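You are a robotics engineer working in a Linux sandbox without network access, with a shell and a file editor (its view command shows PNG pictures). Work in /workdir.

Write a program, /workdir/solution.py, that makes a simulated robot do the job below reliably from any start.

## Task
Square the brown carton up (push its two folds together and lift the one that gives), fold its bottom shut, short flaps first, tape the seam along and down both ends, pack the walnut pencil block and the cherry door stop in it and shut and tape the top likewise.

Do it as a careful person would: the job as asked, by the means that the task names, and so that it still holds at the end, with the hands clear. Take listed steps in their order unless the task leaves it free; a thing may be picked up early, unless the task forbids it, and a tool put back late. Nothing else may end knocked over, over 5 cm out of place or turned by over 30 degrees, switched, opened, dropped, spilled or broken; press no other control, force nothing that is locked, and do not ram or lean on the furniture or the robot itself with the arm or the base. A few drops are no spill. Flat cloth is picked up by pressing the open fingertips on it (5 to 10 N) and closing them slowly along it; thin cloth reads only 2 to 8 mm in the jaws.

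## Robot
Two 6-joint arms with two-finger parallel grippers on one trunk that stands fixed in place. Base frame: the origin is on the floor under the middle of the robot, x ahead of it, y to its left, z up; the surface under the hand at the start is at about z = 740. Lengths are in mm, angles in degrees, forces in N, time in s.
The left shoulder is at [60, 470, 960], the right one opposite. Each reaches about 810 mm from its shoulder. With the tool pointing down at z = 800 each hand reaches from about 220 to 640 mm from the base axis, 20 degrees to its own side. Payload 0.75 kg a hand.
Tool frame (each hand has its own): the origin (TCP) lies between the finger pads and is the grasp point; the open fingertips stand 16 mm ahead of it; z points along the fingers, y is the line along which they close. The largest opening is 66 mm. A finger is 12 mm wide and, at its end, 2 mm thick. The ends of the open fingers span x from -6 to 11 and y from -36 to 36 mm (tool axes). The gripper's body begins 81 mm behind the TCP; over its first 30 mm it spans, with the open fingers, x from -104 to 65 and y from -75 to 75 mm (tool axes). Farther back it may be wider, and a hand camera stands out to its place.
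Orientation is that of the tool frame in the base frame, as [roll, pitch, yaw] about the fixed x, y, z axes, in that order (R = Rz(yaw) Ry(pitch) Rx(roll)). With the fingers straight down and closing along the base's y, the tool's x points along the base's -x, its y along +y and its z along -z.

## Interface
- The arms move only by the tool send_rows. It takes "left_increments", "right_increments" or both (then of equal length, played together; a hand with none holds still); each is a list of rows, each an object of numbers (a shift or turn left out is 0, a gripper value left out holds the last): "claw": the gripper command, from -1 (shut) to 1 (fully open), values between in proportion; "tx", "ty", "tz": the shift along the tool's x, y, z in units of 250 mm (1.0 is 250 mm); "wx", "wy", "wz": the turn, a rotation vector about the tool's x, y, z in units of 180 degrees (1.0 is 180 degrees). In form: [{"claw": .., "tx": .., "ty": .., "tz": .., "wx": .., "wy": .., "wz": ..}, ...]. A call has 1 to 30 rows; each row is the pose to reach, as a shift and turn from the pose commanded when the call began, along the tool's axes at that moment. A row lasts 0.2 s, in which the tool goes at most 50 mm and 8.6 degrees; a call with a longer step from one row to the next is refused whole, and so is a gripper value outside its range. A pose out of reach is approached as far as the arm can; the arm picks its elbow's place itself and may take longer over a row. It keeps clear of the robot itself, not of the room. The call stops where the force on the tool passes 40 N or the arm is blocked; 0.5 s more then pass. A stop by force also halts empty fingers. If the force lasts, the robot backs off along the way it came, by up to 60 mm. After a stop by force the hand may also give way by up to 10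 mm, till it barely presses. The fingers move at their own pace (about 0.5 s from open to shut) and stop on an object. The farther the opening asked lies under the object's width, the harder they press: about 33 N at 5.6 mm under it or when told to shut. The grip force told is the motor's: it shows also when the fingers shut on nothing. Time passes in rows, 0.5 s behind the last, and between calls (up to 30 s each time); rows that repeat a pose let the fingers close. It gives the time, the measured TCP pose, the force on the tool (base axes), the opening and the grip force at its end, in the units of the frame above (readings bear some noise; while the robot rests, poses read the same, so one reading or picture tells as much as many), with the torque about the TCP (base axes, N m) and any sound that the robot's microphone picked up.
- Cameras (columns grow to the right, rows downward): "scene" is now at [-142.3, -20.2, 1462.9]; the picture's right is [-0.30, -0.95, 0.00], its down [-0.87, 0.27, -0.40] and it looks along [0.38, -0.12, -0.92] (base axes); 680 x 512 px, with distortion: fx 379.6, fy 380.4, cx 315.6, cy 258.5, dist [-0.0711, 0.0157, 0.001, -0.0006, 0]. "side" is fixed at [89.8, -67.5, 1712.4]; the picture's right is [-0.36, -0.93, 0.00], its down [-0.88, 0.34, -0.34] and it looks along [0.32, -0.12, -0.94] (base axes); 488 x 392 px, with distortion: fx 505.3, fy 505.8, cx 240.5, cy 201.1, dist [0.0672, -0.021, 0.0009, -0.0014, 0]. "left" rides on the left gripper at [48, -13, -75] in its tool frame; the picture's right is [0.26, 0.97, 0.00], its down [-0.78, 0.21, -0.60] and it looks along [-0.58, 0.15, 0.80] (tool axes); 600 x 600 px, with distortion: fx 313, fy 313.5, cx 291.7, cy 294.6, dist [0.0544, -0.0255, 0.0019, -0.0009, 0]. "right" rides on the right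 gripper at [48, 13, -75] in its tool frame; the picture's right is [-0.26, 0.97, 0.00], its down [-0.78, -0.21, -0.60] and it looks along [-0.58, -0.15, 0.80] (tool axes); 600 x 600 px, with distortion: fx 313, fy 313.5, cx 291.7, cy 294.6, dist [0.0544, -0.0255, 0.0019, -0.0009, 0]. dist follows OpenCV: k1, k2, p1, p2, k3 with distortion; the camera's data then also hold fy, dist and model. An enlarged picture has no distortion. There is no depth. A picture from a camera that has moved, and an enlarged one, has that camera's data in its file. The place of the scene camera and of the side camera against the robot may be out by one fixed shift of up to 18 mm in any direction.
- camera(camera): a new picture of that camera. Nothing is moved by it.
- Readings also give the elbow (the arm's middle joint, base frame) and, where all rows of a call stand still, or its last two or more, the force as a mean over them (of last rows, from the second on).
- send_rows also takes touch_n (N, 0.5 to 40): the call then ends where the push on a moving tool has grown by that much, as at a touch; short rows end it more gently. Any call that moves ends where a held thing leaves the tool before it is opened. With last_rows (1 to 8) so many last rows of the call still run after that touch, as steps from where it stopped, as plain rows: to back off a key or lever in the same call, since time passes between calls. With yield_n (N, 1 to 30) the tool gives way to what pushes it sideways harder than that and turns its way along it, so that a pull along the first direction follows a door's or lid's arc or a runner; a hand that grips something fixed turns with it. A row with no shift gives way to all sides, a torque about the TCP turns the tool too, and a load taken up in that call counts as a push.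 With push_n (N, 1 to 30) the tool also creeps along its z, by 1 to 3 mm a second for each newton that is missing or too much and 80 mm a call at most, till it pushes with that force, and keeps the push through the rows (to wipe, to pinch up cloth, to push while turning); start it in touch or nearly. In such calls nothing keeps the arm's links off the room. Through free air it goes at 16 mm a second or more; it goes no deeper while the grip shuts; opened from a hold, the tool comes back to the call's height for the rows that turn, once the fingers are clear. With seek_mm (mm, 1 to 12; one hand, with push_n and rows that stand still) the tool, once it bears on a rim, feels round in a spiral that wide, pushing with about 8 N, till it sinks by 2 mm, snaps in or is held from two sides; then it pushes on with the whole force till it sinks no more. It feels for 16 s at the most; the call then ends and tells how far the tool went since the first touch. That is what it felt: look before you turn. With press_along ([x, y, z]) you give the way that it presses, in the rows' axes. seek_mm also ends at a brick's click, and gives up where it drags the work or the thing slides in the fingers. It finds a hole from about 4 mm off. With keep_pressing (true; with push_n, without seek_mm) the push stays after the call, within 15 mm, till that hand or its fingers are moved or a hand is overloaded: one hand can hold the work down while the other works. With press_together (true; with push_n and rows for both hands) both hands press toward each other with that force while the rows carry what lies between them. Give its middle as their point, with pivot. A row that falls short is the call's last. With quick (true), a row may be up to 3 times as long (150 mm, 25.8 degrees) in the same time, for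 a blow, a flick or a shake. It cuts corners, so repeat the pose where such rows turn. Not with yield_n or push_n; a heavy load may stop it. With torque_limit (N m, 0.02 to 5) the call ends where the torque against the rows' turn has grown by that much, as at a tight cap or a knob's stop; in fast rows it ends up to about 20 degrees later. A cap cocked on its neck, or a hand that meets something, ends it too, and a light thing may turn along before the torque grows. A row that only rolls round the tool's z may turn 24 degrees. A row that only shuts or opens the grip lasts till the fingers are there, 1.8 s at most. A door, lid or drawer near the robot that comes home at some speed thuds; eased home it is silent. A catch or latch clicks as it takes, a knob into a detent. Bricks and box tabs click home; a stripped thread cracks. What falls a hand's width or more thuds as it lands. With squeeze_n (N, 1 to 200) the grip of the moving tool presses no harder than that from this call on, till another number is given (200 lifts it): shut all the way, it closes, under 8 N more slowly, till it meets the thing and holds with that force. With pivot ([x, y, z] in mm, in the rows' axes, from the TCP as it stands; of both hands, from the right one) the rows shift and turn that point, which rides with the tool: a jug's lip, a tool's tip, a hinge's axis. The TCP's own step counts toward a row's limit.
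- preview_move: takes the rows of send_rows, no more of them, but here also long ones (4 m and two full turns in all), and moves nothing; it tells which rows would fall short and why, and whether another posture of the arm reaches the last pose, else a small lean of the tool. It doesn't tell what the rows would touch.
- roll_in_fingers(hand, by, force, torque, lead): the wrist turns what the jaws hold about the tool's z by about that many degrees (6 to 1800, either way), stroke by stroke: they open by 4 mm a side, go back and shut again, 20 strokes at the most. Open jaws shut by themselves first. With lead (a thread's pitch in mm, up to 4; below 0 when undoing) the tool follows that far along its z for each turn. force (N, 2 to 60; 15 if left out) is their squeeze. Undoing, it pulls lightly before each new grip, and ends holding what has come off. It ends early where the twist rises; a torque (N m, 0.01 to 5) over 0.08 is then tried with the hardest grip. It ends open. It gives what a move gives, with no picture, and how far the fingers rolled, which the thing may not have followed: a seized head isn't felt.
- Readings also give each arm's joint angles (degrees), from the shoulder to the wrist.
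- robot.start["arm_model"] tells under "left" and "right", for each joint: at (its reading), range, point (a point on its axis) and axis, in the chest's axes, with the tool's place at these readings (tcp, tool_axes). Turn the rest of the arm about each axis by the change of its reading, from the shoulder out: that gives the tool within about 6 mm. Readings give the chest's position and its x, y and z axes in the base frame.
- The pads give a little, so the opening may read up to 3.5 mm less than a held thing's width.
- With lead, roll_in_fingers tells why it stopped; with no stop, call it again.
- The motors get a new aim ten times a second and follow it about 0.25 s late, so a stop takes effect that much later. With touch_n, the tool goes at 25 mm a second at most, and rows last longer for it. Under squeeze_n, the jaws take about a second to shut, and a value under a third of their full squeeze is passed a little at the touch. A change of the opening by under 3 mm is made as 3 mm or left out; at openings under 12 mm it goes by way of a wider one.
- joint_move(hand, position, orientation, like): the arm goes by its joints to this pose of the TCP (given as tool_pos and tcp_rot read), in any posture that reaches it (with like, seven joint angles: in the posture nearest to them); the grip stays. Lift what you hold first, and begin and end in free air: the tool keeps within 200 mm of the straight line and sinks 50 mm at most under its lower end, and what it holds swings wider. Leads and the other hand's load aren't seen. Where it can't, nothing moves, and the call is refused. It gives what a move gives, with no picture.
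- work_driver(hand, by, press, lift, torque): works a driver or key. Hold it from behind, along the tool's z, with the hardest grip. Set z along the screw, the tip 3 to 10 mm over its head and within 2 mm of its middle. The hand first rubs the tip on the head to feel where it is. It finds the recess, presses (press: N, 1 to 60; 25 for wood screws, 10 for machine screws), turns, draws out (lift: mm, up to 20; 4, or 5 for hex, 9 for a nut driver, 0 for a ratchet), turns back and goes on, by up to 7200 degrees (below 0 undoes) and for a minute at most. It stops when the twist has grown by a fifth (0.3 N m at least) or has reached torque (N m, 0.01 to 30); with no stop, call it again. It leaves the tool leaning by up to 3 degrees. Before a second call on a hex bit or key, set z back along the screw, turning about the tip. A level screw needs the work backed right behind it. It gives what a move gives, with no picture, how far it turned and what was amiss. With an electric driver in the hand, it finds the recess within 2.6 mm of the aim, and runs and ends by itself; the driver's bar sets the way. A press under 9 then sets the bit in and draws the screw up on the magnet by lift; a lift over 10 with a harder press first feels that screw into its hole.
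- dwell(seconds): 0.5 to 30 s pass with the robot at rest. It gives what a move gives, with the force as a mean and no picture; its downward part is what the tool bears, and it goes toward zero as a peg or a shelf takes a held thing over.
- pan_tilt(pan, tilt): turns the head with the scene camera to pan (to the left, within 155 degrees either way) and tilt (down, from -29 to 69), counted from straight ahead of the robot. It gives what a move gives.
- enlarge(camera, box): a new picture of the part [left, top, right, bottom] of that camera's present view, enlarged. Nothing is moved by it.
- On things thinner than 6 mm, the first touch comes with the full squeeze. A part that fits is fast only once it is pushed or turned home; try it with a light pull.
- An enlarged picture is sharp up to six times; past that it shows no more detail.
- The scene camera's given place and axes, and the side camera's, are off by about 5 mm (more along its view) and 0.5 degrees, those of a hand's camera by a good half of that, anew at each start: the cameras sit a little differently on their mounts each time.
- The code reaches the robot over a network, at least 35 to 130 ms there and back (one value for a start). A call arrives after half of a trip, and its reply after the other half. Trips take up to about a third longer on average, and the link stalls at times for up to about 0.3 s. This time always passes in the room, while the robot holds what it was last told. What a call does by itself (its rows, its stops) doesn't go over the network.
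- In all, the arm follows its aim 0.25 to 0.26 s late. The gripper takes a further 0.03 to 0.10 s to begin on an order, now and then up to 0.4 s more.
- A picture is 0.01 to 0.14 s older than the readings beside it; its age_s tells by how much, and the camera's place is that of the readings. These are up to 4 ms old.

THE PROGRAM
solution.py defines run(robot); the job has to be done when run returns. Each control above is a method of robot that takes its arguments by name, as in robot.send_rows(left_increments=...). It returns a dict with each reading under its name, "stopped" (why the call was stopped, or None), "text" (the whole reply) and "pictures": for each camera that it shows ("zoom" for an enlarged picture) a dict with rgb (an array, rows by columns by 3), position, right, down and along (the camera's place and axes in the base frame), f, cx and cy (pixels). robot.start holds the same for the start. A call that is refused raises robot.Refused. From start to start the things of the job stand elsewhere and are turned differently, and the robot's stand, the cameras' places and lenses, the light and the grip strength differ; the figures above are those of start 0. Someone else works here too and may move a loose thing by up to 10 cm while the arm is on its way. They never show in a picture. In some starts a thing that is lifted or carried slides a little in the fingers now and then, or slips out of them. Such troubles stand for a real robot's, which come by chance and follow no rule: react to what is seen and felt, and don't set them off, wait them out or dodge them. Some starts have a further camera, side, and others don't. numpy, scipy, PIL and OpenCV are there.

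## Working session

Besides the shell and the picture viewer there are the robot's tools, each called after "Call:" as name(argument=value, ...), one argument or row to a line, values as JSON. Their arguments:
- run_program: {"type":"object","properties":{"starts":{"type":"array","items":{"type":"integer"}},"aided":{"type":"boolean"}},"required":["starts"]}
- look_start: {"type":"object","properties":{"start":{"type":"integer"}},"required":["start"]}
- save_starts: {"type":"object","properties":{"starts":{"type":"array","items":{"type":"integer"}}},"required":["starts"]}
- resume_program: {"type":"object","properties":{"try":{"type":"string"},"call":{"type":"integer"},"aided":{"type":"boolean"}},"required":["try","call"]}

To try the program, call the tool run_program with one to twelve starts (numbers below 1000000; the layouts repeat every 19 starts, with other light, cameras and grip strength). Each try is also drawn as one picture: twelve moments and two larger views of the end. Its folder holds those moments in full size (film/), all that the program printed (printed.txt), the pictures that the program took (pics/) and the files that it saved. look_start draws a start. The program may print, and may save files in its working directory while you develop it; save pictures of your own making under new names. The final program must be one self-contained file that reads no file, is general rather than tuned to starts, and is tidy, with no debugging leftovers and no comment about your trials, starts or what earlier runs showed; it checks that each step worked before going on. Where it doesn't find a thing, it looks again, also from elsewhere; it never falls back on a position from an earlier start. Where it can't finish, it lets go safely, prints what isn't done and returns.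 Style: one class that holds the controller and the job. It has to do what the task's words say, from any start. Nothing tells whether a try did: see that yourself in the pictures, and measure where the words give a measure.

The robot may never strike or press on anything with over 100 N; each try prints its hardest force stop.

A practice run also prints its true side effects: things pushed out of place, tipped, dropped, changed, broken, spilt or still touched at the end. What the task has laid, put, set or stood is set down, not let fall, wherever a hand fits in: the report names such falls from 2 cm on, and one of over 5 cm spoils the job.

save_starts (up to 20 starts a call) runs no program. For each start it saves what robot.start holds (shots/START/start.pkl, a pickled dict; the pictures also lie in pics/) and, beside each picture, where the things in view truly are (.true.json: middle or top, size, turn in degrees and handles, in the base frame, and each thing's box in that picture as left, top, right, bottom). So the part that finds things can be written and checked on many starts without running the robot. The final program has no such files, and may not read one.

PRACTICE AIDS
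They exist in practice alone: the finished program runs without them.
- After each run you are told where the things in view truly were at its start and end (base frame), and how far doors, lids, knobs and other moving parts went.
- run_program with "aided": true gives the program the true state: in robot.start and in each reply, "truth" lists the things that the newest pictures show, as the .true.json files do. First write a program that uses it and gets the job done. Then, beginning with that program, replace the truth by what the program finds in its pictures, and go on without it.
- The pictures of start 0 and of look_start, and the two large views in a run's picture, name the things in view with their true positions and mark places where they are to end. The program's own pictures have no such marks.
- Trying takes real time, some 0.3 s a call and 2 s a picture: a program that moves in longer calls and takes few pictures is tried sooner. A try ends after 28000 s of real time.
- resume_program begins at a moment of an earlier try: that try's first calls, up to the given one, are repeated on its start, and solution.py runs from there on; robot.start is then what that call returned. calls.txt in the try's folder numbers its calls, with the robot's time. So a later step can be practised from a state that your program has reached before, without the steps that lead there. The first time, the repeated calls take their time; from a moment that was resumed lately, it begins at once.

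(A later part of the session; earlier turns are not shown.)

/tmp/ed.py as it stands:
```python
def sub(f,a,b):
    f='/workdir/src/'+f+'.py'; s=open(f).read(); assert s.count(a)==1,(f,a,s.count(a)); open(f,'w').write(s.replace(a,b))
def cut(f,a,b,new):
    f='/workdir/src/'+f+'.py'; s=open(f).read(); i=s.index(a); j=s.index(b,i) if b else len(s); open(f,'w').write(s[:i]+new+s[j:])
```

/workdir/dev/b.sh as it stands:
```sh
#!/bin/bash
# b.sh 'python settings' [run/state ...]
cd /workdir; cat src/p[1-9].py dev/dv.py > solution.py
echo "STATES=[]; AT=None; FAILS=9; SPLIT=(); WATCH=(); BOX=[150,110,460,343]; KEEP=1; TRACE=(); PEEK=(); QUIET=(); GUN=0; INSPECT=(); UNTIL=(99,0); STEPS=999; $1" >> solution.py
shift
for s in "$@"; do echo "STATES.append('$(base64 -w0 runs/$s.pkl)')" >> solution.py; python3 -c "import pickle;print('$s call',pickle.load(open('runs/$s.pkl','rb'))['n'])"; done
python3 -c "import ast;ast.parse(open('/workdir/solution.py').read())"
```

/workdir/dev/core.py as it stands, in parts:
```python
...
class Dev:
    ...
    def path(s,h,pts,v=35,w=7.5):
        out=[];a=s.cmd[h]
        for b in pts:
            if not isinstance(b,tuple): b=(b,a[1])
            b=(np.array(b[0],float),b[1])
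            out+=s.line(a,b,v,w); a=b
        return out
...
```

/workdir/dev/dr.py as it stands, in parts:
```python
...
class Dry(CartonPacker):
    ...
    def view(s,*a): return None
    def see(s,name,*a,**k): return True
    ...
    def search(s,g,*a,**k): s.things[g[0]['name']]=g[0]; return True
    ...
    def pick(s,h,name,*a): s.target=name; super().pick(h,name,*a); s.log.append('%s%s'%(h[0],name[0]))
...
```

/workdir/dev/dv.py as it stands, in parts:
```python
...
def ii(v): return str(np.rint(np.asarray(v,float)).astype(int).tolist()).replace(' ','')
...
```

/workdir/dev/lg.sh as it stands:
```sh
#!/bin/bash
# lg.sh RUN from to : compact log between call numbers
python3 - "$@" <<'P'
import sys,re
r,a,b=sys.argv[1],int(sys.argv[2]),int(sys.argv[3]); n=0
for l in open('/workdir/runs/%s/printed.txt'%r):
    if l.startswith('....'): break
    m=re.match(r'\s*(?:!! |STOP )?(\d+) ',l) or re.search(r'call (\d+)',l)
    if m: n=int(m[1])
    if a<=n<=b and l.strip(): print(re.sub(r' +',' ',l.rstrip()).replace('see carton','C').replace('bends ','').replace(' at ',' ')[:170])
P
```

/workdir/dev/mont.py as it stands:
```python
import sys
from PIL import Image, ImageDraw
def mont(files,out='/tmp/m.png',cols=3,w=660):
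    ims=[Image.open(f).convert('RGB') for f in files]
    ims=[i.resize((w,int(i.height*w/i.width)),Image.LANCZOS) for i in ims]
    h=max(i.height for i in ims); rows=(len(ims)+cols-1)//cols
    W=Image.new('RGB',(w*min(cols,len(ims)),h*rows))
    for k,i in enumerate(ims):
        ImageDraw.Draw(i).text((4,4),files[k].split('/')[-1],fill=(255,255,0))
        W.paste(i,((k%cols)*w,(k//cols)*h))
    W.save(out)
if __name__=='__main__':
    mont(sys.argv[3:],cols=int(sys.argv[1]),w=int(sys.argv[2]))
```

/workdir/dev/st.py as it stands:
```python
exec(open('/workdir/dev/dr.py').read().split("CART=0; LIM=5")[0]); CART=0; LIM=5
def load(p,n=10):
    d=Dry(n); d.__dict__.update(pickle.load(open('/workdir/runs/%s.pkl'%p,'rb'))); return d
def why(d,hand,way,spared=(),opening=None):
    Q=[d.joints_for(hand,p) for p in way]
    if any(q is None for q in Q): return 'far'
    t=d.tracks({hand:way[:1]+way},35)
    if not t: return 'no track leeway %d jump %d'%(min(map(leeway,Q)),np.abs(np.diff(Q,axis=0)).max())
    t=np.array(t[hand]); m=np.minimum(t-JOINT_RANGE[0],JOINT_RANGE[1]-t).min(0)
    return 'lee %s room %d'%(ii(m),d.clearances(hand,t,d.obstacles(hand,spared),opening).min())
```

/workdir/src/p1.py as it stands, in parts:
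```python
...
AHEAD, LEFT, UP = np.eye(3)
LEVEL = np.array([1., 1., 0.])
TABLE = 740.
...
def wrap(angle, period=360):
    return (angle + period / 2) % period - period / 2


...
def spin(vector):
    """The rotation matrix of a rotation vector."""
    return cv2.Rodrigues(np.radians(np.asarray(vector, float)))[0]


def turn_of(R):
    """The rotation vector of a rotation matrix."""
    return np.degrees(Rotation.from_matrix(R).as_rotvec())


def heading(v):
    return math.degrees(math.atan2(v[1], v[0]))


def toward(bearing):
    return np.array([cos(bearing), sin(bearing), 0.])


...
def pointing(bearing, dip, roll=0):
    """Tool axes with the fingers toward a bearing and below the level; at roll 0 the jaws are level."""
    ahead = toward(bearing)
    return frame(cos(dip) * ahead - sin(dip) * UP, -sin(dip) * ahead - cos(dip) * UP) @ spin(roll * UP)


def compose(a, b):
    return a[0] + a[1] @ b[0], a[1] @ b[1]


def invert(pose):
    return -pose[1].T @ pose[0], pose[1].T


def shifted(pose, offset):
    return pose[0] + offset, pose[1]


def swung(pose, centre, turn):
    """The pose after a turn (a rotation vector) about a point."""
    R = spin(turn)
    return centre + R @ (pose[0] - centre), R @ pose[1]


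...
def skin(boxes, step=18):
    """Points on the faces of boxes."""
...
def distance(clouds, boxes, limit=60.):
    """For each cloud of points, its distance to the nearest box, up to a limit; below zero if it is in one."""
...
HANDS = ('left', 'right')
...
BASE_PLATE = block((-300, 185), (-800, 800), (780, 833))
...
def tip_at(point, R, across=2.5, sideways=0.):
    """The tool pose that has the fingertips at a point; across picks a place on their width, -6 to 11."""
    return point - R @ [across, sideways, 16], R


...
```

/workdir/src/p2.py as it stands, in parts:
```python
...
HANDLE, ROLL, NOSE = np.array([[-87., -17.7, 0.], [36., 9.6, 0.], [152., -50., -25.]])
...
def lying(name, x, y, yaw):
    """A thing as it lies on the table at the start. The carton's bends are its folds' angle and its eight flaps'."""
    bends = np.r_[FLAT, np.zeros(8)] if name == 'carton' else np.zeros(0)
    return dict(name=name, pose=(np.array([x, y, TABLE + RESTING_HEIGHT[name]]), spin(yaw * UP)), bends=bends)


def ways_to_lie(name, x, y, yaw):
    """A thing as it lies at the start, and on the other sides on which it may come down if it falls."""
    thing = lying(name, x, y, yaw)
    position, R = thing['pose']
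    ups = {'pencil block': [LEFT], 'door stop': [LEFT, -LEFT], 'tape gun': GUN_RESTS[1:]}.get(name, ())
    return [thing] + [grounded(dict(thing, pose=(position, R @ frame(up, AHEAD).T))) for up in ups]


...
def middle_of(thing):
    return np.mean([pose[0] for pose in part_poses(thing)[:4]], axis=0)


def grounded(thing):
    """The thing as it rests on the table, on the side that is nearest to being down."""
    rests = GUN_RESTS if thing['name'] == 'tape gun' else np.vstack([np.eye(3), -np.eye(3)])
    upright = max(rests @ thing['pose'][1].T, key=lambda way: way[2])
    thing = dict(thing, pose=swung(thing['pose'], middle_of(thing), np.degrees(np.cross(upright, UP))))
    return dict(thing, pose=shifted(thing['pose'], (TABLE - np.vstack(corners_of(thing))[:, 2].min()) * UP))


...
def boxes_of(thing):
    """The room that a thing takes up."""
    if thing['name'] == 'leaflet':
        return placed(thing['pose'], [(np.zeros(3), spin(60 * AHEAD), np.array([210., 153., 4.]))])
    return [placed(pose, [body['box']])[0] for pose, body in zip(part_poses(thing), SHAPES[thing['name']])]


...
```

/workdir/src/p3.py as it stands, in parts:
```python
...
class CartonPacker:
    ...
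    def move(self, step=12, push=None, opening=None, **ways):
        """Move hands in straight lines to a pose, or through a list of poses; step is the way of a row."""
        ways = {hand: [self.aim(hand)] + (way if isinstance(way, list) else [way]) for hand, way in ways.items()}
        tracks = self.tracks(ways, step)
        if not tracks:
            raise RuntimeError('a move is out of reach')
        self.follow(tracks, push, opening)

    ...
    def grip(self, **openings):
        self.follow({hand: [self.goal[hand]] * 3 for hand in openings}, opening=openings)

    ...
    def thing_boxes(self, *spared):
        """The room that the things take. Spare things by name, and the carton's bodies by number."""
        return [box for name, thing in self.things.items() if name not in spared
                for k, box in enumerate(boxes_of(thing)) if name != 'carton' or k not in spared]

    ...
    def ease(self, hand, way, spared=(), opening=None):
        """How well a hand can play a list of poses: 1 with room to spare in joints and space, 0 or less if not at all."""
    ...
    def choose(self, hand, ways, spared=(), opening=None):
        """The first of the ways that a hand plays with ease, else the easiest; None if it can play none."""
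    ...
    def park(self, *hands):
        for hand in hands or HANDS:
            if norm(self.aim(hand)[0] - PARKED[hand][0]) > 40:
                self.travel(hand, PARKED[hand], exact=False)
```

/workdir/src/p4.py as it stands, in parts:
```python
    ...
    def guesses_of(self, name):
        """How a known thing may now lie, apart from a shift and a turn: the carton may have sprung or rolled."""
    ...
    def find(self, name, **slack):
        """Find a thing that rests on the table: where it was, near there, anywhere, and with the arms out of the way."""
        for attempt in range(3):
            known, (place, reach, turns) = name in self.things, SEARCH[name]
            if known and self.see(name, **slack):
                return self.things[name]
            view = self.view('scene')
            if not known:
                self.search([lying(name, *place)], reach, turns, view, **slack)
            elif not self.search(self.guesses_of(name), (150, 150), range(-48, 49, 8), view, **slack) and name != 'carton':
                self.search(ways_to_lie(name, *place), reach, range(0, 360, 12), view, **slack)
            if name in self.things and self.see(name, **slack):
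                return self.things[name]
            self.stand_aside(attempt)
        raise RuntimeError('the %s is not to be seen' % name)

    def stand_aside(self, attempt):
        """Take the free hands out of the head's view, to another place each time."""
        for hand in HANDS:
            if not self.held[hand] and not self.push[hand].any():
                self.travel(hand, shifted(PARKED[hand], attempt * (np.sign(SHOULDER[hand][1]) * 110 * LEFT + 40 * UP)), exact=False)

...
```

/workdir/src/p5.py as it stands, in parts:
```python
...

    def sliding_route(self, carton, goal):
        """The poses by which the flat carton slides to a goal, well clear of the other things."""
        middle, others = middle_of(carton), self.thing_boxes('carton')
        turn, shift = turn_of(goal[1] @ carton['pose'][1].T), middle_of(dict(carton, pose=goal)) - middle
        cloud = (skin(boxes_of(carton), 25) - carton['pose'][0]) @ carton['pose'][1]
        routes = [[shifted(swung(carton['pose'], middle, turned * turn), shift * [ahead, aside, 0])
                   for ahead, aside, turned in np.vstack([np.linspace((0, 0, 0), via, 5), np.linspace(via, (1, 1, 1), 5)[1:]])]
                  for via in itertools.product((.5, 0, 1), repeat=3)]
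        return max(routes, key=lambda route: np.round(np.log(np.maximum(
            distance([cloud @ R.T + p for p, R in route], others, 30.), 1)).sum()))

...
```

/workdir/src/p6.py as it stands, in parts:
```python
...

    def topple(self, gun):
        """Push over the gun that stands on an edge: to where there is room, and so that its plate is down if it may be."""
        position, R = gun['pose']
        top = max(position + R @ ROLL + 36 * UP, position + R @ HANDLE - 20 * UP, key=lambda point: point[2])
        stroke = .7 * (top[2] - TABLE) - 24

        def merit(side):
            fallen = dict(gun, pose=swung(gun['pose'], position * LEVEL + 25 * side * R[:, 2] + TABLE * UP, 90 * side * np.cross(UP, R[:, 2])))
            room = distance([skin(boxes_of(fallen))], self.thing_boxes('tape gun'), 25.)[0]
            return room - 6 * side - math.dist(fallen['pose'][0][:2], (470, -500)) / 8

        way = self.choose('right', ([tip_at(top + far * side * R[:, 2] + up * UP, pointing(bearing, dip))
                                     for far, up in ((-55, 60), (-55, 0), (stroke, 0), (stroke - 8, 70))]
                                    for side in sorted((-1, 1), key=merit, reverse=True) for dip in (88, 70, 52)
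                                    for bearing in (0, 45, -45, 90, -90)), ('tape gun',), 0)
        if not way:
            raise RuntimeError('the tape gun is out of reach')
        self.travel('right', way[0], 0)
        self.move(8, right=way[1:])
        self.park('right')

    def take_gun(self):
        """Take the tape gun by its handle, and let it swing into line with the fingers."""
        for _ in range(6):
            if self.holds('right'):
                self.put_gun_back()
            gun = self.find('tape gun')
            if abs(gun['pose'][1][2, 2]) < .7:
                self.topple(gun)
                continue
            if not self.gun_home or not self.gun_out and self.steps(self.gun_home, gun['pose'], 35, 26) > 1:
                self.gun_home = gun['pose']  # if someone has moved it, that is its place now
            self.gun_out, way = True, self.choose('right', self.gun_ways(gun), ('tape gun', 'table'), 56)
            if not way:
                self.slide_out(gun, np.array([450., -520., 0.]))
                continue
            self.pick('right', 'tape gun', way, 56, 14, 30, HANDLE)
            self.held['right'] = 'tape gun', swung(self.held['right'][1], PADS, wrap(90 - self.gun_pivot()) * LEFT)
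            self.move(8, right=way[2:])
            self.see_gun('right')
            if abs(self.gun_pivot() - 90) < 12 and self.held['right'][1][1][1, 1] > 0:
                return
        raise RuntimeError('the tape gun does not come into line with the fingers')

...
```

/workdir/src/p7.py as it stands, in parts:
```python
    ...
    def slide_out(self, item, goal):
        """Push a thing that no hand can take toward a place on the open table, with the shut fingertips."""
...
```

```bash
cd /workdir; for r in runs/08[5-9]_* runs/09[0-9]_* runs/101_*; do grep -v "^\.\.\." $r/printed.txt | awk -v r=${r#runs/} '/^== /{st=$2" "$3} /^!! .*slipped/ && !seen[$2]++ {print r, $2, st, $5,$6, $(NF-3),$(NF-2); w=3} w>0 && /(see|search) (tape gun|pencil|door)/ && !/FAIL/ {print "      ", $0; w=0}' ; done | cut -c1-150
```

```text
085_start114 342 7_4 tape_half tape gun tape_half:1646 move:1965
091_start104 334 7_3 take_gun tape gun take_gun:1593 nudge:771
         363 search tape gun 0.52 at [297,-766,767] yaw 179
091_start114 319 7_3 take_gun tape gun take_gun:1599 move:2012
         344 search tape gun 0.71 at [367,-440,768] yaw 0 err [5,0,1] -2 tilt 179/176
091_start114 353 7_3 take_gun tape gun take_gun:1593 nudge:771
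         379 search tape gun 0.64 at [332,-348,767] yaw -4 err [4,-1,0] -2 tilt 179/176
091_start116 380 7_3 take_gun tape gun take_gun:1593 nudge:771
         398 see tape gun 0.68 at [382,-398,767] yaw -18
091_start117 454 7_3 take_gun tape gun take_gun:1593 nudge:771
091_start124 340 7_3 take_gun tape gun take_gun:1593 nudge:771
         366 search tape gun 0.68 at [295,-561,767] yaw -65
091_start126 462 8_0 return_gun tape gun return_gun:1620 put_away:1870
         467 search tape gun 0.86 at [317,-356,768] yaw -44 err [-4,3,-1] 0 tilt 0/0
091_start126 487 8_0 return_gun tape gun return_gun:1620 put_away:1870
         492 search tape gun 0.77 at [420,-354,767] yaw 0 err [-6,1,0] -2 tilt 179/176
091_start126 707 9_2 take_gun tape gun take_gun:1593 nudge:771
         777 search tape gun 0.78 at [476,-567,766] yaw 22 err [-4,4,-3] 0 tilt 0/0
094_start124 366 7_4 tape_half tape gun tape_half:1748 tear_off:1711
097_start131 314 7_3 take_gun tape gun take_gun:1672 move:2101
         340 search tape gun 0.76 at [458,-506,767] yaw -30
097_start131 374 7_4 tape_half tape gun tape_half:1781 tear_off:1749
         399 search tape gun 0.42 at [626,-368,766] yaw 18 err [240,-4,-61] -56 tilt 179/90
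097_start133 474 10_0 return_gun tape gun return_gun:1698 put_away:1956
         479 search tape gun 0.78 at [341,-696,768] yaw -8 err [2,-1,-1] 0 tilt 0/0
101_start145 461 9_3 tape_half tape gun tape_half:1805 move:2152
         491 search tape gun 0.41 at [330,-262,768] yaw -41 err [33,10,-16] 2 tilt 0/90
101_start147 833 16_2 take_gun tape gun take_gun:1695 move:2152
         849 search tape gun 0.82 at [404,-562,768] yaw 24 err [5,-4,-1] 0 tilt 0/0
101_start151 295 7_3 take_gun tape gun take_gun:1695 move:2152
         323 search tape gun 0.78 at [414,-599,767] yaw 1
101_start151 360 7_4 tape_half tape gun tape_half:1812 tear_off:1777
         385 search tape gun 0.74 at [404,-361,826] yaw -108 err [-5,0,-1] 0 tilt 89/90
```

```bash
cd /workdir; python3 dev/mont.py 2 680 $(ls runs/101_start145/fail0*.jpg | head -2) $(ls runs/101_start151/fail0*.jpg | sed -n '2,3p'); sed -n '/def slide_out/,/def pack/p' src/p7.py | head -60; grep -n "BASE_PLATE\|^ARM_FEET" src/p1.py
```

```text
    def slide_out(self, item, goal):
        """Push a thing that no hand can take toward a place on the open table, with the shut fingertips."""
        name, (position, R) = item['name'], item['pose']
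        cloud, others = skin(boxes_of(item)), self.thing_boxes(name) + [BASE_PLATE]

        def merit(shift):
            room = distance([cloud + share * shift for share in np.linspace(0, 1, 8)], others, 80.)
            risky = room.min() < min(room[0], 12) - 4 or (position + shift)[0] < self.table_edge + 55
            sloping = name == 'door stop' and unit(shift) @ R[:, 0] < -.5
            return room[-1] - .4 * norm((position + shift - goal) * LEVEL) - 500 * (risky or sloping)

        shifts = sorted((far * toward(bearing) for bearing in range(0, 360, 15) for far in (50, 90)), key=merit, reverse=True)
        for shift, hand in itertools.product([shift for shift in shifts if merit(shift) > -300], HANDS):
            way = self.choose(hand, self.push_ways(hand, item, shift), (name, 'table'), 0)
            if way:
                break
        else:
            raise RuntimeError('the %s is out of reach' % name)
        self.travel(hand, way[0], 0)
        self.still_there(name, 5., ('scene', hand))
        self.move(8, **{hand: way[1:]})
        self.things[name] = dict(item, pose=shifted(item['pose'], shift))
        self.park(hand)

    def set_down(self, hand, pose):
        """Bring a held item to the table with the hand at about this pose, and let go."""
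        name, held = self.held[hand]
        item = dict(self.things[name], pose=compose(pose, held))
        pose = compose(grounded(item)['pose'], invert(held))
        self.travel(hand, shifted(pose, 45 * UP))
        self.move(7, {hand: -3 * UP}, **{hand: pose})
        self.held[hand] = None
        self.relax(12, {hand: FULL_OPENING}, **{hand: [pose, pose, shifted(pose, 45 * UP - 30 * pose[1][:, 2])]})
        self.park(hand)

    def lower_in(self, name):
        """Lower the held item into the carton, beside what is in it, till its free end rests on the bottom.
        The hand only just fits between the flaps, so it goes in at the middle and then to the side."""
        flaps = self.flaps()
        far, left, wall = flaps['far']['out'], flaps['left']['out'], flaps['far']['hinge'] * LEVEL + TABLE * UP
        taken = sum((self.things[other]['pose'][0] - wall) @ left for other in self.packed)
        first, last = -np.sign(taken) * np.array([16, 22]) if self.packed else (0, 26)
        way = [tip_at(wall - 37 * far + aside * left + height * UP, pointing(heading(far), 68))
               for aside, height in ((first, 265), (first, 92), (last, 84), (last, 63))]
        self.travel('right', way[0])
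        self.still_there('carton')
        self.move(10, right=way[1])
        self.settle('right')
        self.move(5, right=way[2:])
        self.held['right'] = None
        self.grip(right=FULL_OPENING)
        self.move(12, right=way[2::-1])

    def lies_inside(self, name):
        """Look into the carton with the right hand's camera."""
        carton = self.find('carton')
        middle = middle_of(carton) * LEVEL + TABLE * UP
        self.travel('right', tip_at(middle + 215 * UP, pointing(heading(mouth(carton)['far']['out']), 105)), FULL_OPENING, False)
        view = self.view('right')
        walls = project(view['lens'], self.camera_pose(view), skin(boxes_of(carton)[:4]))
148:BASE_PLATE = block((-300, 185), (-800, 800), (780, 833))
149:ARM_FEET = [block((-20, 135), (y - 75, y + 75), (833, 1000)) for y in (470, -470)]
```

View /tmp/m.png

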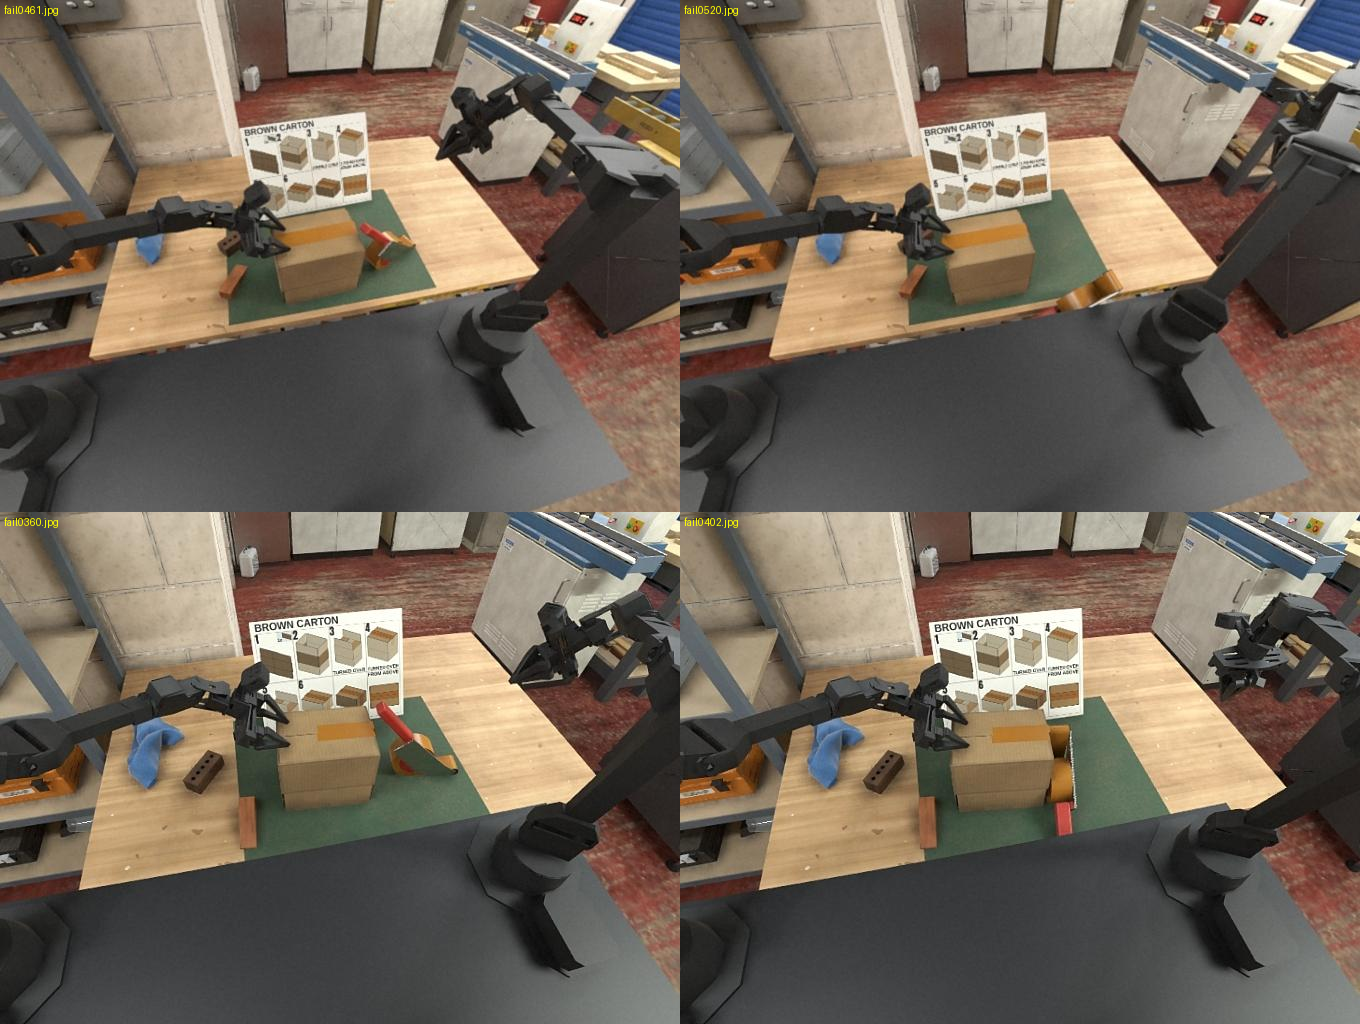

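```bash
cd /workdir; dev/lg.sh 101_start145 455 525 | cut -c1-130; echo; dev/lg.sh 101_start151 355 403 | cut -c1-130; python3 dev/mont.py 4 400 $(ls runs/101_start145/v04[89]*.jpg runs/101_start145/v050*.jpg | tail -8) $(ls runs/101_start151/v03[89]*.jpg runs/101_start151/v040*.jpg| head -8)
```

```text
 456 heard: rip
 457 heard: rip, rip, rip
 458 heard: rip
 460 heard: snap, thud
STOP 460 stopped in row 11 (right hand): the held thing left the tool; the commanded pose is now the measured one
!! 461 9_3 the tape gun has slipped out of the hand tape_half:1805 move:2152 move:780 [89,90,90,90,90,0,1,0,0]
== 9_0 face_untaped_end call 466 t 1053 cpu 75
 467 C 0.67 [380,-136,867] yaw 92 [90,90,90,90,90,1,0,0,-1] true [89,90,90,90,90,0,?,0,0] err [0,2,1] [3,1,1]
 468 C 0.68 [379,-136,867] yaw 92 [90,90,90,90,90,1,0,0,-1] true [89,?,?,90,90,?,?,0,0] err [0,2,1] [3,1,1]
 472 C 0.68 [379,-136,867] yaw 92 [90,90,90,90,90,1,0,0,-1] true [89,90,90,90,90,0,1,0,0] err [0,2,1] [3,1,1]
 479 C 0.61 [378,-110,867] yaw 91 [90,90,90,90,90,1,0,0,-1] true [89,90,90,90,90,0,1,1,0] err [0,4,1] [2,3,1]
== 9_1 shut_long_flaps call 481 t 1090 cpu 76
 482 C 0.59 [378,-111,867] yaw 91 [89,90,90,90,90,1,0,0,-1] true [89,90,90,90,90,0,1,1,0] err [0,2,1] [2,2,1]
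 483 C 0.59 [378,-110,867] yaw 91 [90,90,90,90,90,1,1,0,-1] true [89,?,?,90,90,?,?,1,0] err [0,4,2] [2,3,1]
== 9_2 take_gun call 489 t 1103 cpu 76
 490 see tape gun 0.10 FAIL [388,-337,767] yaw 3 err [91,-65,-17] 47 tilt 0/90
 491 search tape gun 0.41 [330,-262,768] yaw -41 err [33,10,-16] 2 tilt 0/90
 492 see tape gun 0.38 FAIL [329,-265,767] yaw -39 err [32,7,-17] 4 tilt 0/90
 494 see tape gun 0.38 FAIL [329,-264,767] yaw -39 err [32,8,-17] 4 tilt 0/90
 495 search tape gun FAIL
 495 search tape gun 0.60 [316,-281,788] yaw -42 err [19,-9,4] 1 tilt 90/90
 496 see tape gun 0.47 [318,-286,788] yaw -42 err [21,-14,4] 1 tilt 89/90
 501 see tape gun 0.16 FAIL [313,-293,788] yaw -42 err [45,-3,3] 25 tilt 89/90
 502 search tape gun 0.68 [268,-286,789] yaw -66 err [0,4,4] 1 tilt 90/90
 503 see tape gun 0.55 [266,-285,788] yaw -66 err [-2,5,3] 1 tilt 90/90
 508 see tape gun 0.10 FAIL [258,-287,788] yaw -65 err [40,9,13] 22 tilt 90/71
 509 search tape gun FAIL
 509 search tape gun 0.44 [356,-878,766] yaw 142 err [138,-582,-9] 50 tilt 179/71
 510 see tape gun 0.31 FAIL [358,-879,766] yaw 142 err [141,-583,-9] 50 tilt 179/71
 512 see tape gun 0.32 FAIL [358,-879,766] yaw 141 err [141,-583,-9] 49 tilt 179/71
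 513 search tape gun 0.43 [384,-898,765] yaw 144 err [167,-602,-10] 52 tilt 179/71
 514 see tape gun 0.30 FAIL [383,-897,765] yaw 142 err [166,-601,-10] 50 tilt 179/71
 516 see tape gun 0.29 FAIL [385,-895,765] yaw 145 err [168,-599,-10] 53 tilt 179/71
 517 search tape gun 0.46 [401,-887,765] yaw -167 err [184,-591,-10] -79 tilt 179/71
 518 see tape gun 0.34 FAIL [402,-889,766] yaw -166 err [185,-593,-9] -78 tilt 179/71
!! 520 9_2 the tape gun is not to be seen take_gun:1683 find:1049 [89,90,90,90,90,0,1,1,?]
== 9_0 face_untaped_end call 525 t 1185 cpu 93

 356 heard: rip
 358 heard: snap
STOP 359 stopped in row 13 (right hand): the held thing left the tool; the commanded pose is now the measured one
!! 360 7_4 the tape gun has slipped out of the hand tape_half:1812 tear_off:1777 move:2152 [89,90,90,90,90,0,3,0,0]
== 7_0 fold_near_flap call 366 t 800 cpu 70
 367 C 0.64 [394,-149,867] yaw -94 [88,90,87,90,84,0,1,0,-1] true [89,90,90,90,90,?,?,0,0] err [-7,0,1] [-7,0,1]
 368 tape scene True [47,53,47,54,-1,0,-1,1]
 369 C 0.68 [394,-149,867] yaw -94 [88,90,90,90,90,0,1,0,-1] true [89,?,?,90,90,?,?,0,0] err [-6,0,1] [-7,0,1]
== 7_1 fold_far_flap call 369 t 800 cpu 71
 370 C 0.67 [394,-149,867] yaw -94 [88,90,90,90,90,-1,1,0,-2] true [89,?,?,90,90,?,?,0,0] err [-6,0,1] [-7,0,1]
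 371 tape scene True [46,55,47,53,-1,1,0,1]
 372 C 0.68 [394,-149,867] yaw -94 [88,90,90,90,90,-1,1,0,-2] true [89,?,?,90,90,?,?,0,0] err [-6,0,1] [-7,0,1]
== 7_2 shut_long_flaps call 372 t 800 cpu 71
 373 C 0.68 [394,-149,867] yaw -94 [88,90,90,90,90,-1,1,0,-2] true [89,?,?,90,90,?,?,0,0] err [-6,0,1] [-7,0,1]
 374 tape scene True [47,54,47,54,0,1,0,1]
 375 C 0.68 [394,-149,867] yaw -94 [88,90,90,90,90,-1,1,0,-2] true [89,?,?,90,90,?,?,0,0] err [-6,0,1] [-7,0,1]
 376 C 0.67 [394,-149,867] yaw -94 [88,90,90,90,90,-1,1,0,-2] true [89,?,?,90,90,?,?,0,0] err [-6,0,1] [-7,0,1]
 377 tape scene True [46,53,48,54,-1,1,-1,0]
 378 C 0.68 [394,-148,867] yaw -94 [88,90,90,90,90,-1,1,0,-2] true [89,?,?,90,90,?,?,0,0] err [-6,0,1] [-7,0,1]
== 7_3 take_gun call 383 t 814 cpu 72
 384 see tape gun 0.05 FAIL [362,-433,767] yaw -4 err [-47,-72,-60] -75 tilt 0/90
 385 search tape gun FAIL
 385 search tape gun 0.74 [404,-361,826] yaw -108 err [-5,0,-1] 0 tilt 89/90
 386 see tape gun 0.57 [401,-361,826] yaw -107 err [-8,0,-1] 1 tilt 89/90
 392 see tape gun 0.12 FAIL [398,-363,826] yaw -108 err [96,-76,37] -75 tilt 90/90
 393 search tape gun FAIL
 393 search tape gun 0.66 [314,-297,785] yaw -33 err [12,-10,-4] 0 tilt 90/90
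 394 see tape gun 0.59 [310,-296,785] yaw -33 err [8,-9,-4] 0 tilt 89/90
 399 see tape gun 0.20 FAIL [306,-294,785] yaw -31 err [2,-33,-1] -23 tilt 89/90
 400 search tape gun 0.46 [310,-266,785] yaw -6 err [6,-5,-1] 1 tilt 89/90
 401 see tape gun 0.55 [309,-264,785] yaw -6 err [5,-3,-1] 1 tilt 89/90
!! 402 7_3 the tape gun is out of reach take_gun:1685 topple:1673 [89,90,90,90,90,0,2,0,1]
```

View /tmp/m.png

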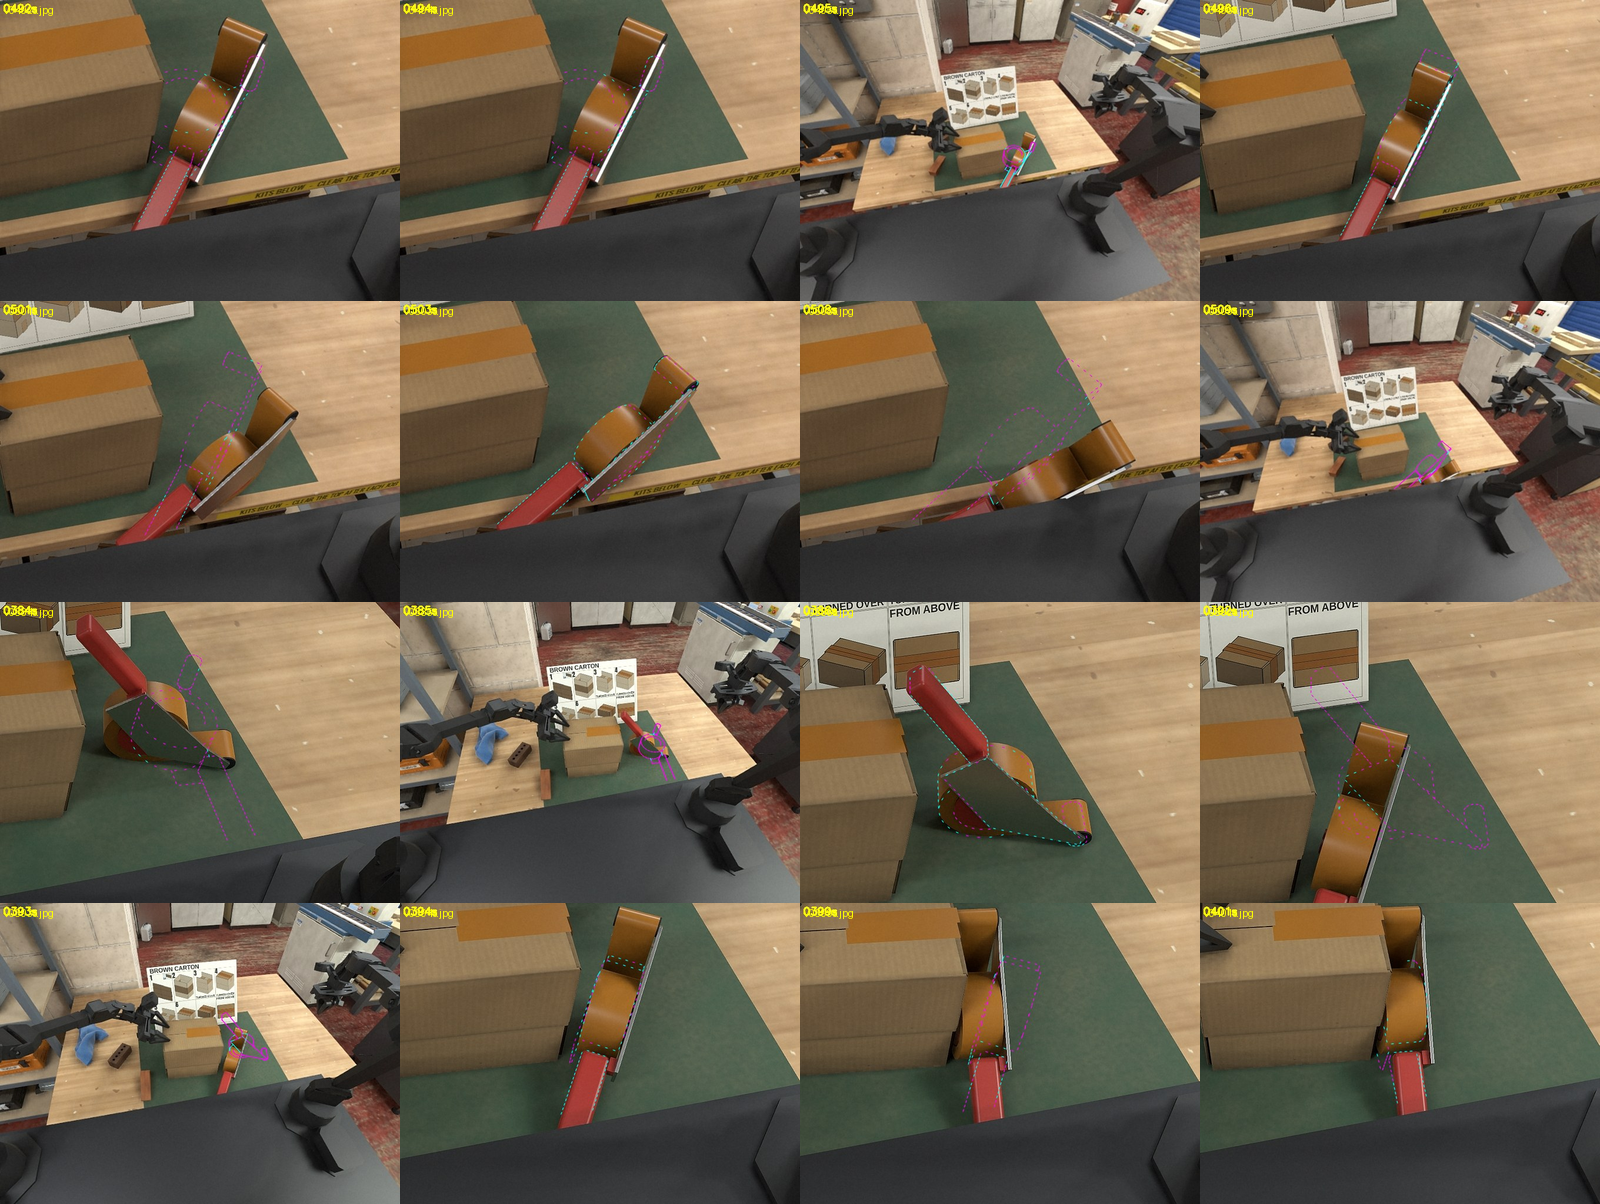

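```bash
cd /workdir; cat > /tmp/e.py <<'E'
import sys; sys.path.insert(0,'/tmp')
from ed import *
cut('p6',"    def topple(self, gun):","    def take_gun(self):",
'''    def tipping_ways(self, gun):
        """The ways in which the right hand might take the gun that stands on an edge, slide it away and tip it over."""
        position, R = gun['pose']
        bearing, plate = heading(R[:, 0]), np.sign(R[:, 2] @ np.cross(R[:, 0], UP))  # 1 if its plate is on its left
        holds = [tip_at(np.maximum(position + R @ (along, HANDLE[1], 0) - 20 * UP, (0, -np.inf, TABLE + 3)),
                        spin(lean * toward(bearing)) @ pointing(bearing, dip, roll))
                 for lean in (0, 20, -20) for along in (-70, -110, -45) for dip in (90, 70, 110, 50) for roll in (0, 180)]
        holds = (hold for hold in holds if self.ease('right', [shifted(hold, -65 * hold[1][:, 2]), hold], ('tape gun', 'table'), 60) > .2)
        for hold in itertools.islice(holds, 8):
            for side, turned, (x, y) in itertools.product((plate, -plate), sorted((0, 45, -45), key=lambda t: abs(wrap(t - bearing))),
                                                          ((450, -500), (400, -560))):
                goal = shifted(swung(gun['pose'], position, wrap(turned - bearing) * UP), ((x, y, 0) - position) * LEVEL)
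                edge = goal[0] * LEVEL + TABLE * UP + 25 * toward(turned + 90 * side)
                route = self.sliding_route(gun, goal) + [swung(goal, edge, -side * angle * toward(turned)) for angle in (20, 40, 58)]
                way = [compose(pose, compose(invert(gun['pose']), hold)) for pose in route]
                if distance([skin(boxes_of(dict(gun, pose=pose))) for pose in route[-4:]], self.thing_boxes('tape gun')).min() > 15:
                    yield [shifted(hold, -65 * hold[1][:, 2])] + way + [shifted(way[-1], 15 * UP - 75 * way[-1][1][:, 2])]

    def lay_gun_flat(self, gun):
        way = self.choose('right', self.tipping_ways(gun), ('tape gun', 'table'), 50)
        if not way:
            return self.slide_out(gun, np.array([450., -520., 0.]))
        self.pick('right', 'tape gun', way, 60, 16, 42, HANDLE)
        self.move(10, right=way[2:-1])
        self.held['right'] = None
        self.grip(right=56.)
        self.move(10, right=way[-1])
        self.things['tape gun'] = grounded(self.things['tape gun'])
        self.park('right')

''')
sub('p6',"self.topple(gun)","self.lay_gun_flat(gun)")
cut('p5',"    def sliding_route(self, carton, goal):","        return max(routes",
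'''    def sliding_route(self, thing, goal):
        """The poses by which a thing slides to a goal, well clear of the others."""
        middle, others = middle_of(thing), self.thing_boxes(thing['name']) + [BASE_PLATE]
        turn, shift = turn_of(goal[1] @ thing['pose'][1].T), middle_of(dict(thing, pose=goal)) - middle
        cloud = (skin(boxes_of(thing), 25) - thing['pose'][0]) @ thing['pose'][1]
        routes = [[shifted(swung(thing['pose'], middle, turned * turn), shift * [ahead, aside, 0])
                   for ahead, aside, turned in np.vstack([np.linspace((0, 0, 0), via, 5), np.linspace(via, (1, 1, 1), 5)[1:]])]
                  for via in itertools.product((.5, 0, 1), repeat=3)]
''')
cut('p4',"            view = self.view('scene')\n            if not known:","            self.stand_aside(attempt)",
'''            view, searches = self.view('scene'), [([lying(name, *place)], reach, turns)]
            if known:
                searches = [(self.guesses_of(name), (150, 150), range(-48, 49, 8))]
                searches += [(ways_to_lie(name, *place), reach, range(0, 360, 12))] * (name != 'carton')
            if any(self.search(*search, view, **slack) and self.see(name, **slack) for search in searches):
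                return self.things[name]
''')
E
python3 /tmp/e.py; cat dev/dr.py | head -45; sed -n '/^def pointing/,/^$/p;/^def tip_at/,/^$/p;/^def middle_of/,/^$/p' src/p1.py src/p2.py; sed -n '/def push_ways/,/def slide_out/p' src/p7.py
```

```text
import sys,pickle,glob,traceback,time
exec(compile(''.join(open(f).read() for f in sorted(glob.glob('/workdir/src/p[1-9].py'))),'job','exec'))
np.set_printoptions(precision=1,suppress=True,linewidth=220)
LAY=pickle.load(open('/workdir/dev/lay.pkl','rb'))
def ii(v): return str(np.rint(np.asarray(v,float)).astype(int).tolist()).replace(' ','')
EDGE=pickle.load(open('/workdir/dev/edge.pkl','rb'))
class Rob:
    Refused=KeyError
    def __init__(s,n): s.start={k:v for k,v in pickle.load(open(f'/workdir/shots/{n}/start.pkl','rb')).items() if k!='pictures'}
    def __getattr__(s,k): return lambda **a:dict(stopped=None,text='heard: rip snap')
class Dry(CartonPacker):
    def __init__(s,n): super().__init__(Rob(n)); s.lay=LAY[n]; s.nn=n; s.worst={}; s.rows=0; s.log=[]
    def view(s,*a): return None
    def see(s,name,*a,**k): return True
    def find(s,name,**k):
        if name not in s.things: s.things[name]=lying(name,*s.lay[name])
        return s.things[name]
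    def calibrate(s,c): pass
    def shows_tape(s,*a): return True
    def lies_inside(s,name):
        c=s.things['carton']; m=middle_of(c)*LEVEL+TABLE*UP; s.travel('right', tip_at(m + 215 * UP, pointing(heading(mouth(c)['far']['out']), 105)), FULL_OPENING, False); s.things[name]=lying(name,m[0],m[1]+25,0); return True
    def search(s,g,*a,**k): s.things[g[0]['name']]=g[0]; return True
    def see_gun(s,*c):
        s.call('dwell')
    def find_table_edge(s): s.table_edge=EDGE[s.nn]
    def pick(s,h,name,*a): s.target=name; super().pick(h,name,*a); s.log.append('%s%s'%(h[0],name[0]))
    def grasp(s,h,a,b): s.grip(**{h:0.}); s.reading[h+'_gripper_width']=(a+b)/2
    def follow(s,tracks,push=None,opening=None):
        s.opening.update(opening or {}); f=sys._getframe(1)
        while f.f_code.co_name in('move','nudge','bear','grip','relax','press','grasp','travel','park'): f=f.f_back
        key='%s:%d'%(f.f_code.co_name,f.f_lineno-f.f_code.co_firstlineno); N=max(map(len,tracks.values())); s.rows+=N+3
        for k in sorted(set(list(range(0,N,2))+[N-1])):
            for h,t in tracks.items():
                s.goal[h]=t[min(k,len(t)-1)]; s.reading[h+'_joint angles']=np.insert(s.goal[h],2,0)
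                if not s.held[h] and h in(opening or {}): s.reading[h+'_gripper_width']=s.opening[h]
            s.call('dwell')
            for h in tracks:
                q=[s.goal[h]]; m=dict(joint=leeway(q[0]),pitch=q[0][4]-4)
                m['arm']=s.clearances(h,q,s.arm_boxes(HANDS[h=='left']))[0]/2
                m['things']=s.clearances(h,q,[BASE_PLATE]+s.thing_boxes('carton',s.holds(h),getattr(s,'target',None)))[0]/2
                body=hand_skin(h,round(s.opening[h])); body=body[body[:,2]<-30]; p,R=s.pose(h)
                m['body']=distance([body@R.T+p],[TABLE_TOP]+(boxes_of(s.things['carton']) if 'carton' in s.things and CART else []))[0]/2
                for kk,v in m.items():
                    v=v*2 if kk in('arm','things','body') else v
                    if v<(LIM*2 if kk in('arm','things','body') else LIM): s.worst[(key,h[0],kk)]=min(v,s.worst.get((key,h[0],kk),99))
def pointing(bearing, dip, roll=0):
    """Tool axes with the fingers toward a bearing and below the level; at roll 0 the jaws are level."""
    ahead = toward(bearing)
    return frame(cos(dip) * ahead - sin(dip) * UP, -sin(dip) * ahead - cos(dip) * UP) @ spin(roll * UP)

def tip_at(point, R, across=2.5, sideways=0.):
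    """The tool pose that has the fingertips at a point; across picks a place on their width, -6 to 11."""
    return point - R @ [across, sideways, 16], R

def middle_of(thing):
    return np.mean([pose[0] for pose in part_poses(thing)[:4]], axis=0)

    def push_ways(self, hand, item, shift):
        """A hand's ways down behind a thing, along with it by a shift, and up again."""
        name, ahead = item['name'], unit(shift)
        centre = (item['pose'][0] + item['pose'][1][:, 0] * BALANCE[name]) * LEVEL + (TABLE + 11) * UP
        line = centre - np.outer(np.arange(0, 200, 3), ahead)
        behind = line[np.flatnonzero(distance(line[:, None], boxes_of(item)) < 2).max(initial=0)]
        for gap, dip, bearing in itertools.product((22, 12), (75, 62, 50), range(-150, 151, 20)):
            axes, start = pointing(bearing, dip), behind - gap * ahead
            way = [touching(point, -ahead, axes) for point in (start + 50 * UP, start, behind + shift, behind + shift - 12 * ahead + 50 * UP)]
            if self.ease(hand, way[:2], ('table',), 0) > .1:
                yield way

    def slide_out(self, item, goal):
```

```bash
cd /workdir; cat > /tmp/a.py <<'E'
exec(open('/workdir/dev/st.py').read())
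rng=np.random.default_rng(1)
for st in ('101_start151/s_7_3b','101_start145/s_9_2b'):
  ok=n=0
  for k in range(40):
    d=load(st); d.calibrated=set(HANDS)
    x,y,yaw=rng.uniform(290,520),rng.uniform(-620,-260),rng.uniform(-180,180); r=rng.choice([2,3,4])
    g=ways_to_lie('tape gun',x,y,0)[r]; g=dict(g,pose=swung(g['pose'],g['pose'][0],(yaw-heading(g['pose'][1][:,0]))*UP))
    if distance([skin(boxes_of(g))],d.thing_boxes('tape gun')+[BASE_PLATE])[0]<0: continue
    d.things['tape gun']=g; t=time.time(); n+=1
    try:
        w=d.choose('right', d.tipping_ways(g), ('tape gun', 'table'), 50)
        if w: d.lay_gun_flat(g); ok+=1
        e=d.things['tape gun']['pose']
        if not w or d.worst or time.time()-t>8: print(ii([x,y,yaw]),r,'way' if w else 'NONE',ii(e[0]),round(e[1][2,2],1),'%.0fs'%(time.time()-t),{k:round(v) for k,v in d.worst.items()})
    except RuntimeError as e: print(ii([x,y,yaw]),r,e)
  print(st,ok,n)
E
timeout 550 python3 /tmp/a.py | cut -c1-200
```

```text
[384,-422,-170] 4 NONE [384,-422,826] 0.0 4s {}
[433,-340,41] 2 way [400,-610,766] -1.0 2s {('lay_gun_flat:5', 'r', 'body'): 6, ('lay_gun_flat:7', 'r', 'body'): 6}
[475,-551,-151] 2 way [435,-525,769] 1.0 1s {('lay_gun_flat:5', 'r', 'body'): 6, ('lay_gun_flat:7', 'r', 'body'): 6}
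[437,-330,167] 2 way [400,-610,766] -1.0 1s {('lay_gun_flat:5', 'r', 'body'): 6, ('lay_gun_flat:7', 'r', 'body'): 6}
[376,-506,69] 2 way [435,-525,769] 1.0 1s {('lay_gun_flat:5', 'r', 'body'): 6, ('lay_gun_flat:7', 'r', 'body'): 6}
[331,-477,-178] 3 way [487,-537,768] 1.0 1s {('lay_gun_flat:5', 'r', 'things'): 6, ('lay_gun_flat:5', 'r', 'body'): 8, ('lay_gun_flat:7', 'r', 'body'): 8}
[387,-582,48] 2 way [435,-525,769] 1.0 1s {('lay_gun_flat:5', 'r', 'body'): 6, ('lay_gun_flat:7', 'r', 'body'): 6}
[377,-468,59] 2 way [435,-525,769] 1.0 1s {('lay_gun_flat:5', 'r', 'body'): 6, ('lay_gun_flat:7', 'r', 'body'): 6}
[315,-547,-78] 2 way [435,-525,769] 1.0 1s {('lay_gun_flat:5', 'r', 'body'): 6, ('lay_gun_flat:7', 'r', 'body'): 6}
[362,-412,170] 2 way [450,-550,766] -1.0 2s {('lay_gun_flat:5', 'r', 'body'): 6, ('lay_gun_flat:7', 'r', 'body'): 6}
[501,-372,0] 3 way [450,-553,768] 1.0 1s {('lay_gun_flat:5', 'r', 'things'): 7}
101_start151/s_7_3b 27 28
[308,-444,-103] 2 way [435,-525,769] 1.0 0s {('lay_gun_flat:5', 'r', 'body'): 6, ('lay_gun_flat:7', 'r', 'body'): 6}
[406,-337,-74] 2 way [435,-525,769] 1.0 1s {('lay_gun_flat:5', 'r', 'body'): -1, ('lay_gun_flat:7', 'r', 'body'): -1, ('lay_gun_flat:8', 'r', 'body'): 5}
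[467,-431,-126] 2 way [435,-525,769] 1.0 0s {('lay_gun_flat:5', 'r', 'body'): 6, ('lay_gun_flat:7', 'r', 'body'): 6}
[520,-526,126] 2 way [400,-510,769] 1.0 0s {('lay_gun_flat:5', 'r', 'body'): 6, ('lay_gun_flat:7', 'r', 'body'): 6}
[419,-480,105] 2 way [400,-510,769] 1.0 0s {('lay_gun_flat:5', 'r', 'body'): 6, ('lay_gun_flat:7', 'r', 'body'): 6}
[509,-564,4] 2 way [400,-510,769] 1.0 0s {('lay_gun_flat:5', 'r', 'body'): 6, ('lay_gun_flat:7', 'r', 'body'): 6}
[323,-362,-81] 3 way [413,-537,768] 1.0 1s {('lay_gun_flat:5', 'r', 'body'): 8, ('lay_gun_flat:7', 'r', 'body'): 8}
[301,-557,-111] 2 way [435,-525,769] 1.0 0s {('lay_gun_flat:5', 'r', 'body'): 6, ('lay_gun_flat:7', 'r', 'body'): 6}
[414,-458,165] 2 way [435,-525,769] 1.0 1s {('lay_gun_flat:5', 'r', 'body'): 6, ('lay_gun_flat:7', 'r', 'body'): 6}
[389,-373,-124] 2 way [435,-525,769] 1.0 0s {('lay_gun_flat:5', 'r', 'body'): 6, ('lay_gun_flat:7', 'r', 'body'): 6}
[385,-453,138] 2 way [400,-510,769] 1.0 0s {('lay_gun_flat:5', 'r', 'body'): 6, ('lay_gun_flat:7', 'r', 'body'): 6}
101_start145/s_9_2b 35 35
```

```bash
cd /workdir; cat > /tmp/e.py <<'E'
import sys; sys.path.insert(0,'/tmp')
from ed import *
sub('p6',"for angle in (20, 40, 58)]","for angle in (20, 38, 55)]")
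sub('p6',"""way = [compose(pose, compose(invert(gun['pose']), hold)) for pose in route]""","""way = [shifted(compose(pose, compose(invert(gun['pose']), hold)), min(k, 4) * UP) for k, pose in enumerate(route)]""")
E
python3 /tmp/e.py; dev/b.sh "TRACE=('take_gun',); PEEK=('lay_gun_flat','pick'); SPLIT=(); STEPS=1; FAILS=0; WATCH=('tape gun',); BOX=[300,130,620,370]" 101_start151/s_7_3b
```

```text
101_start151/s_7_3b call 321
```

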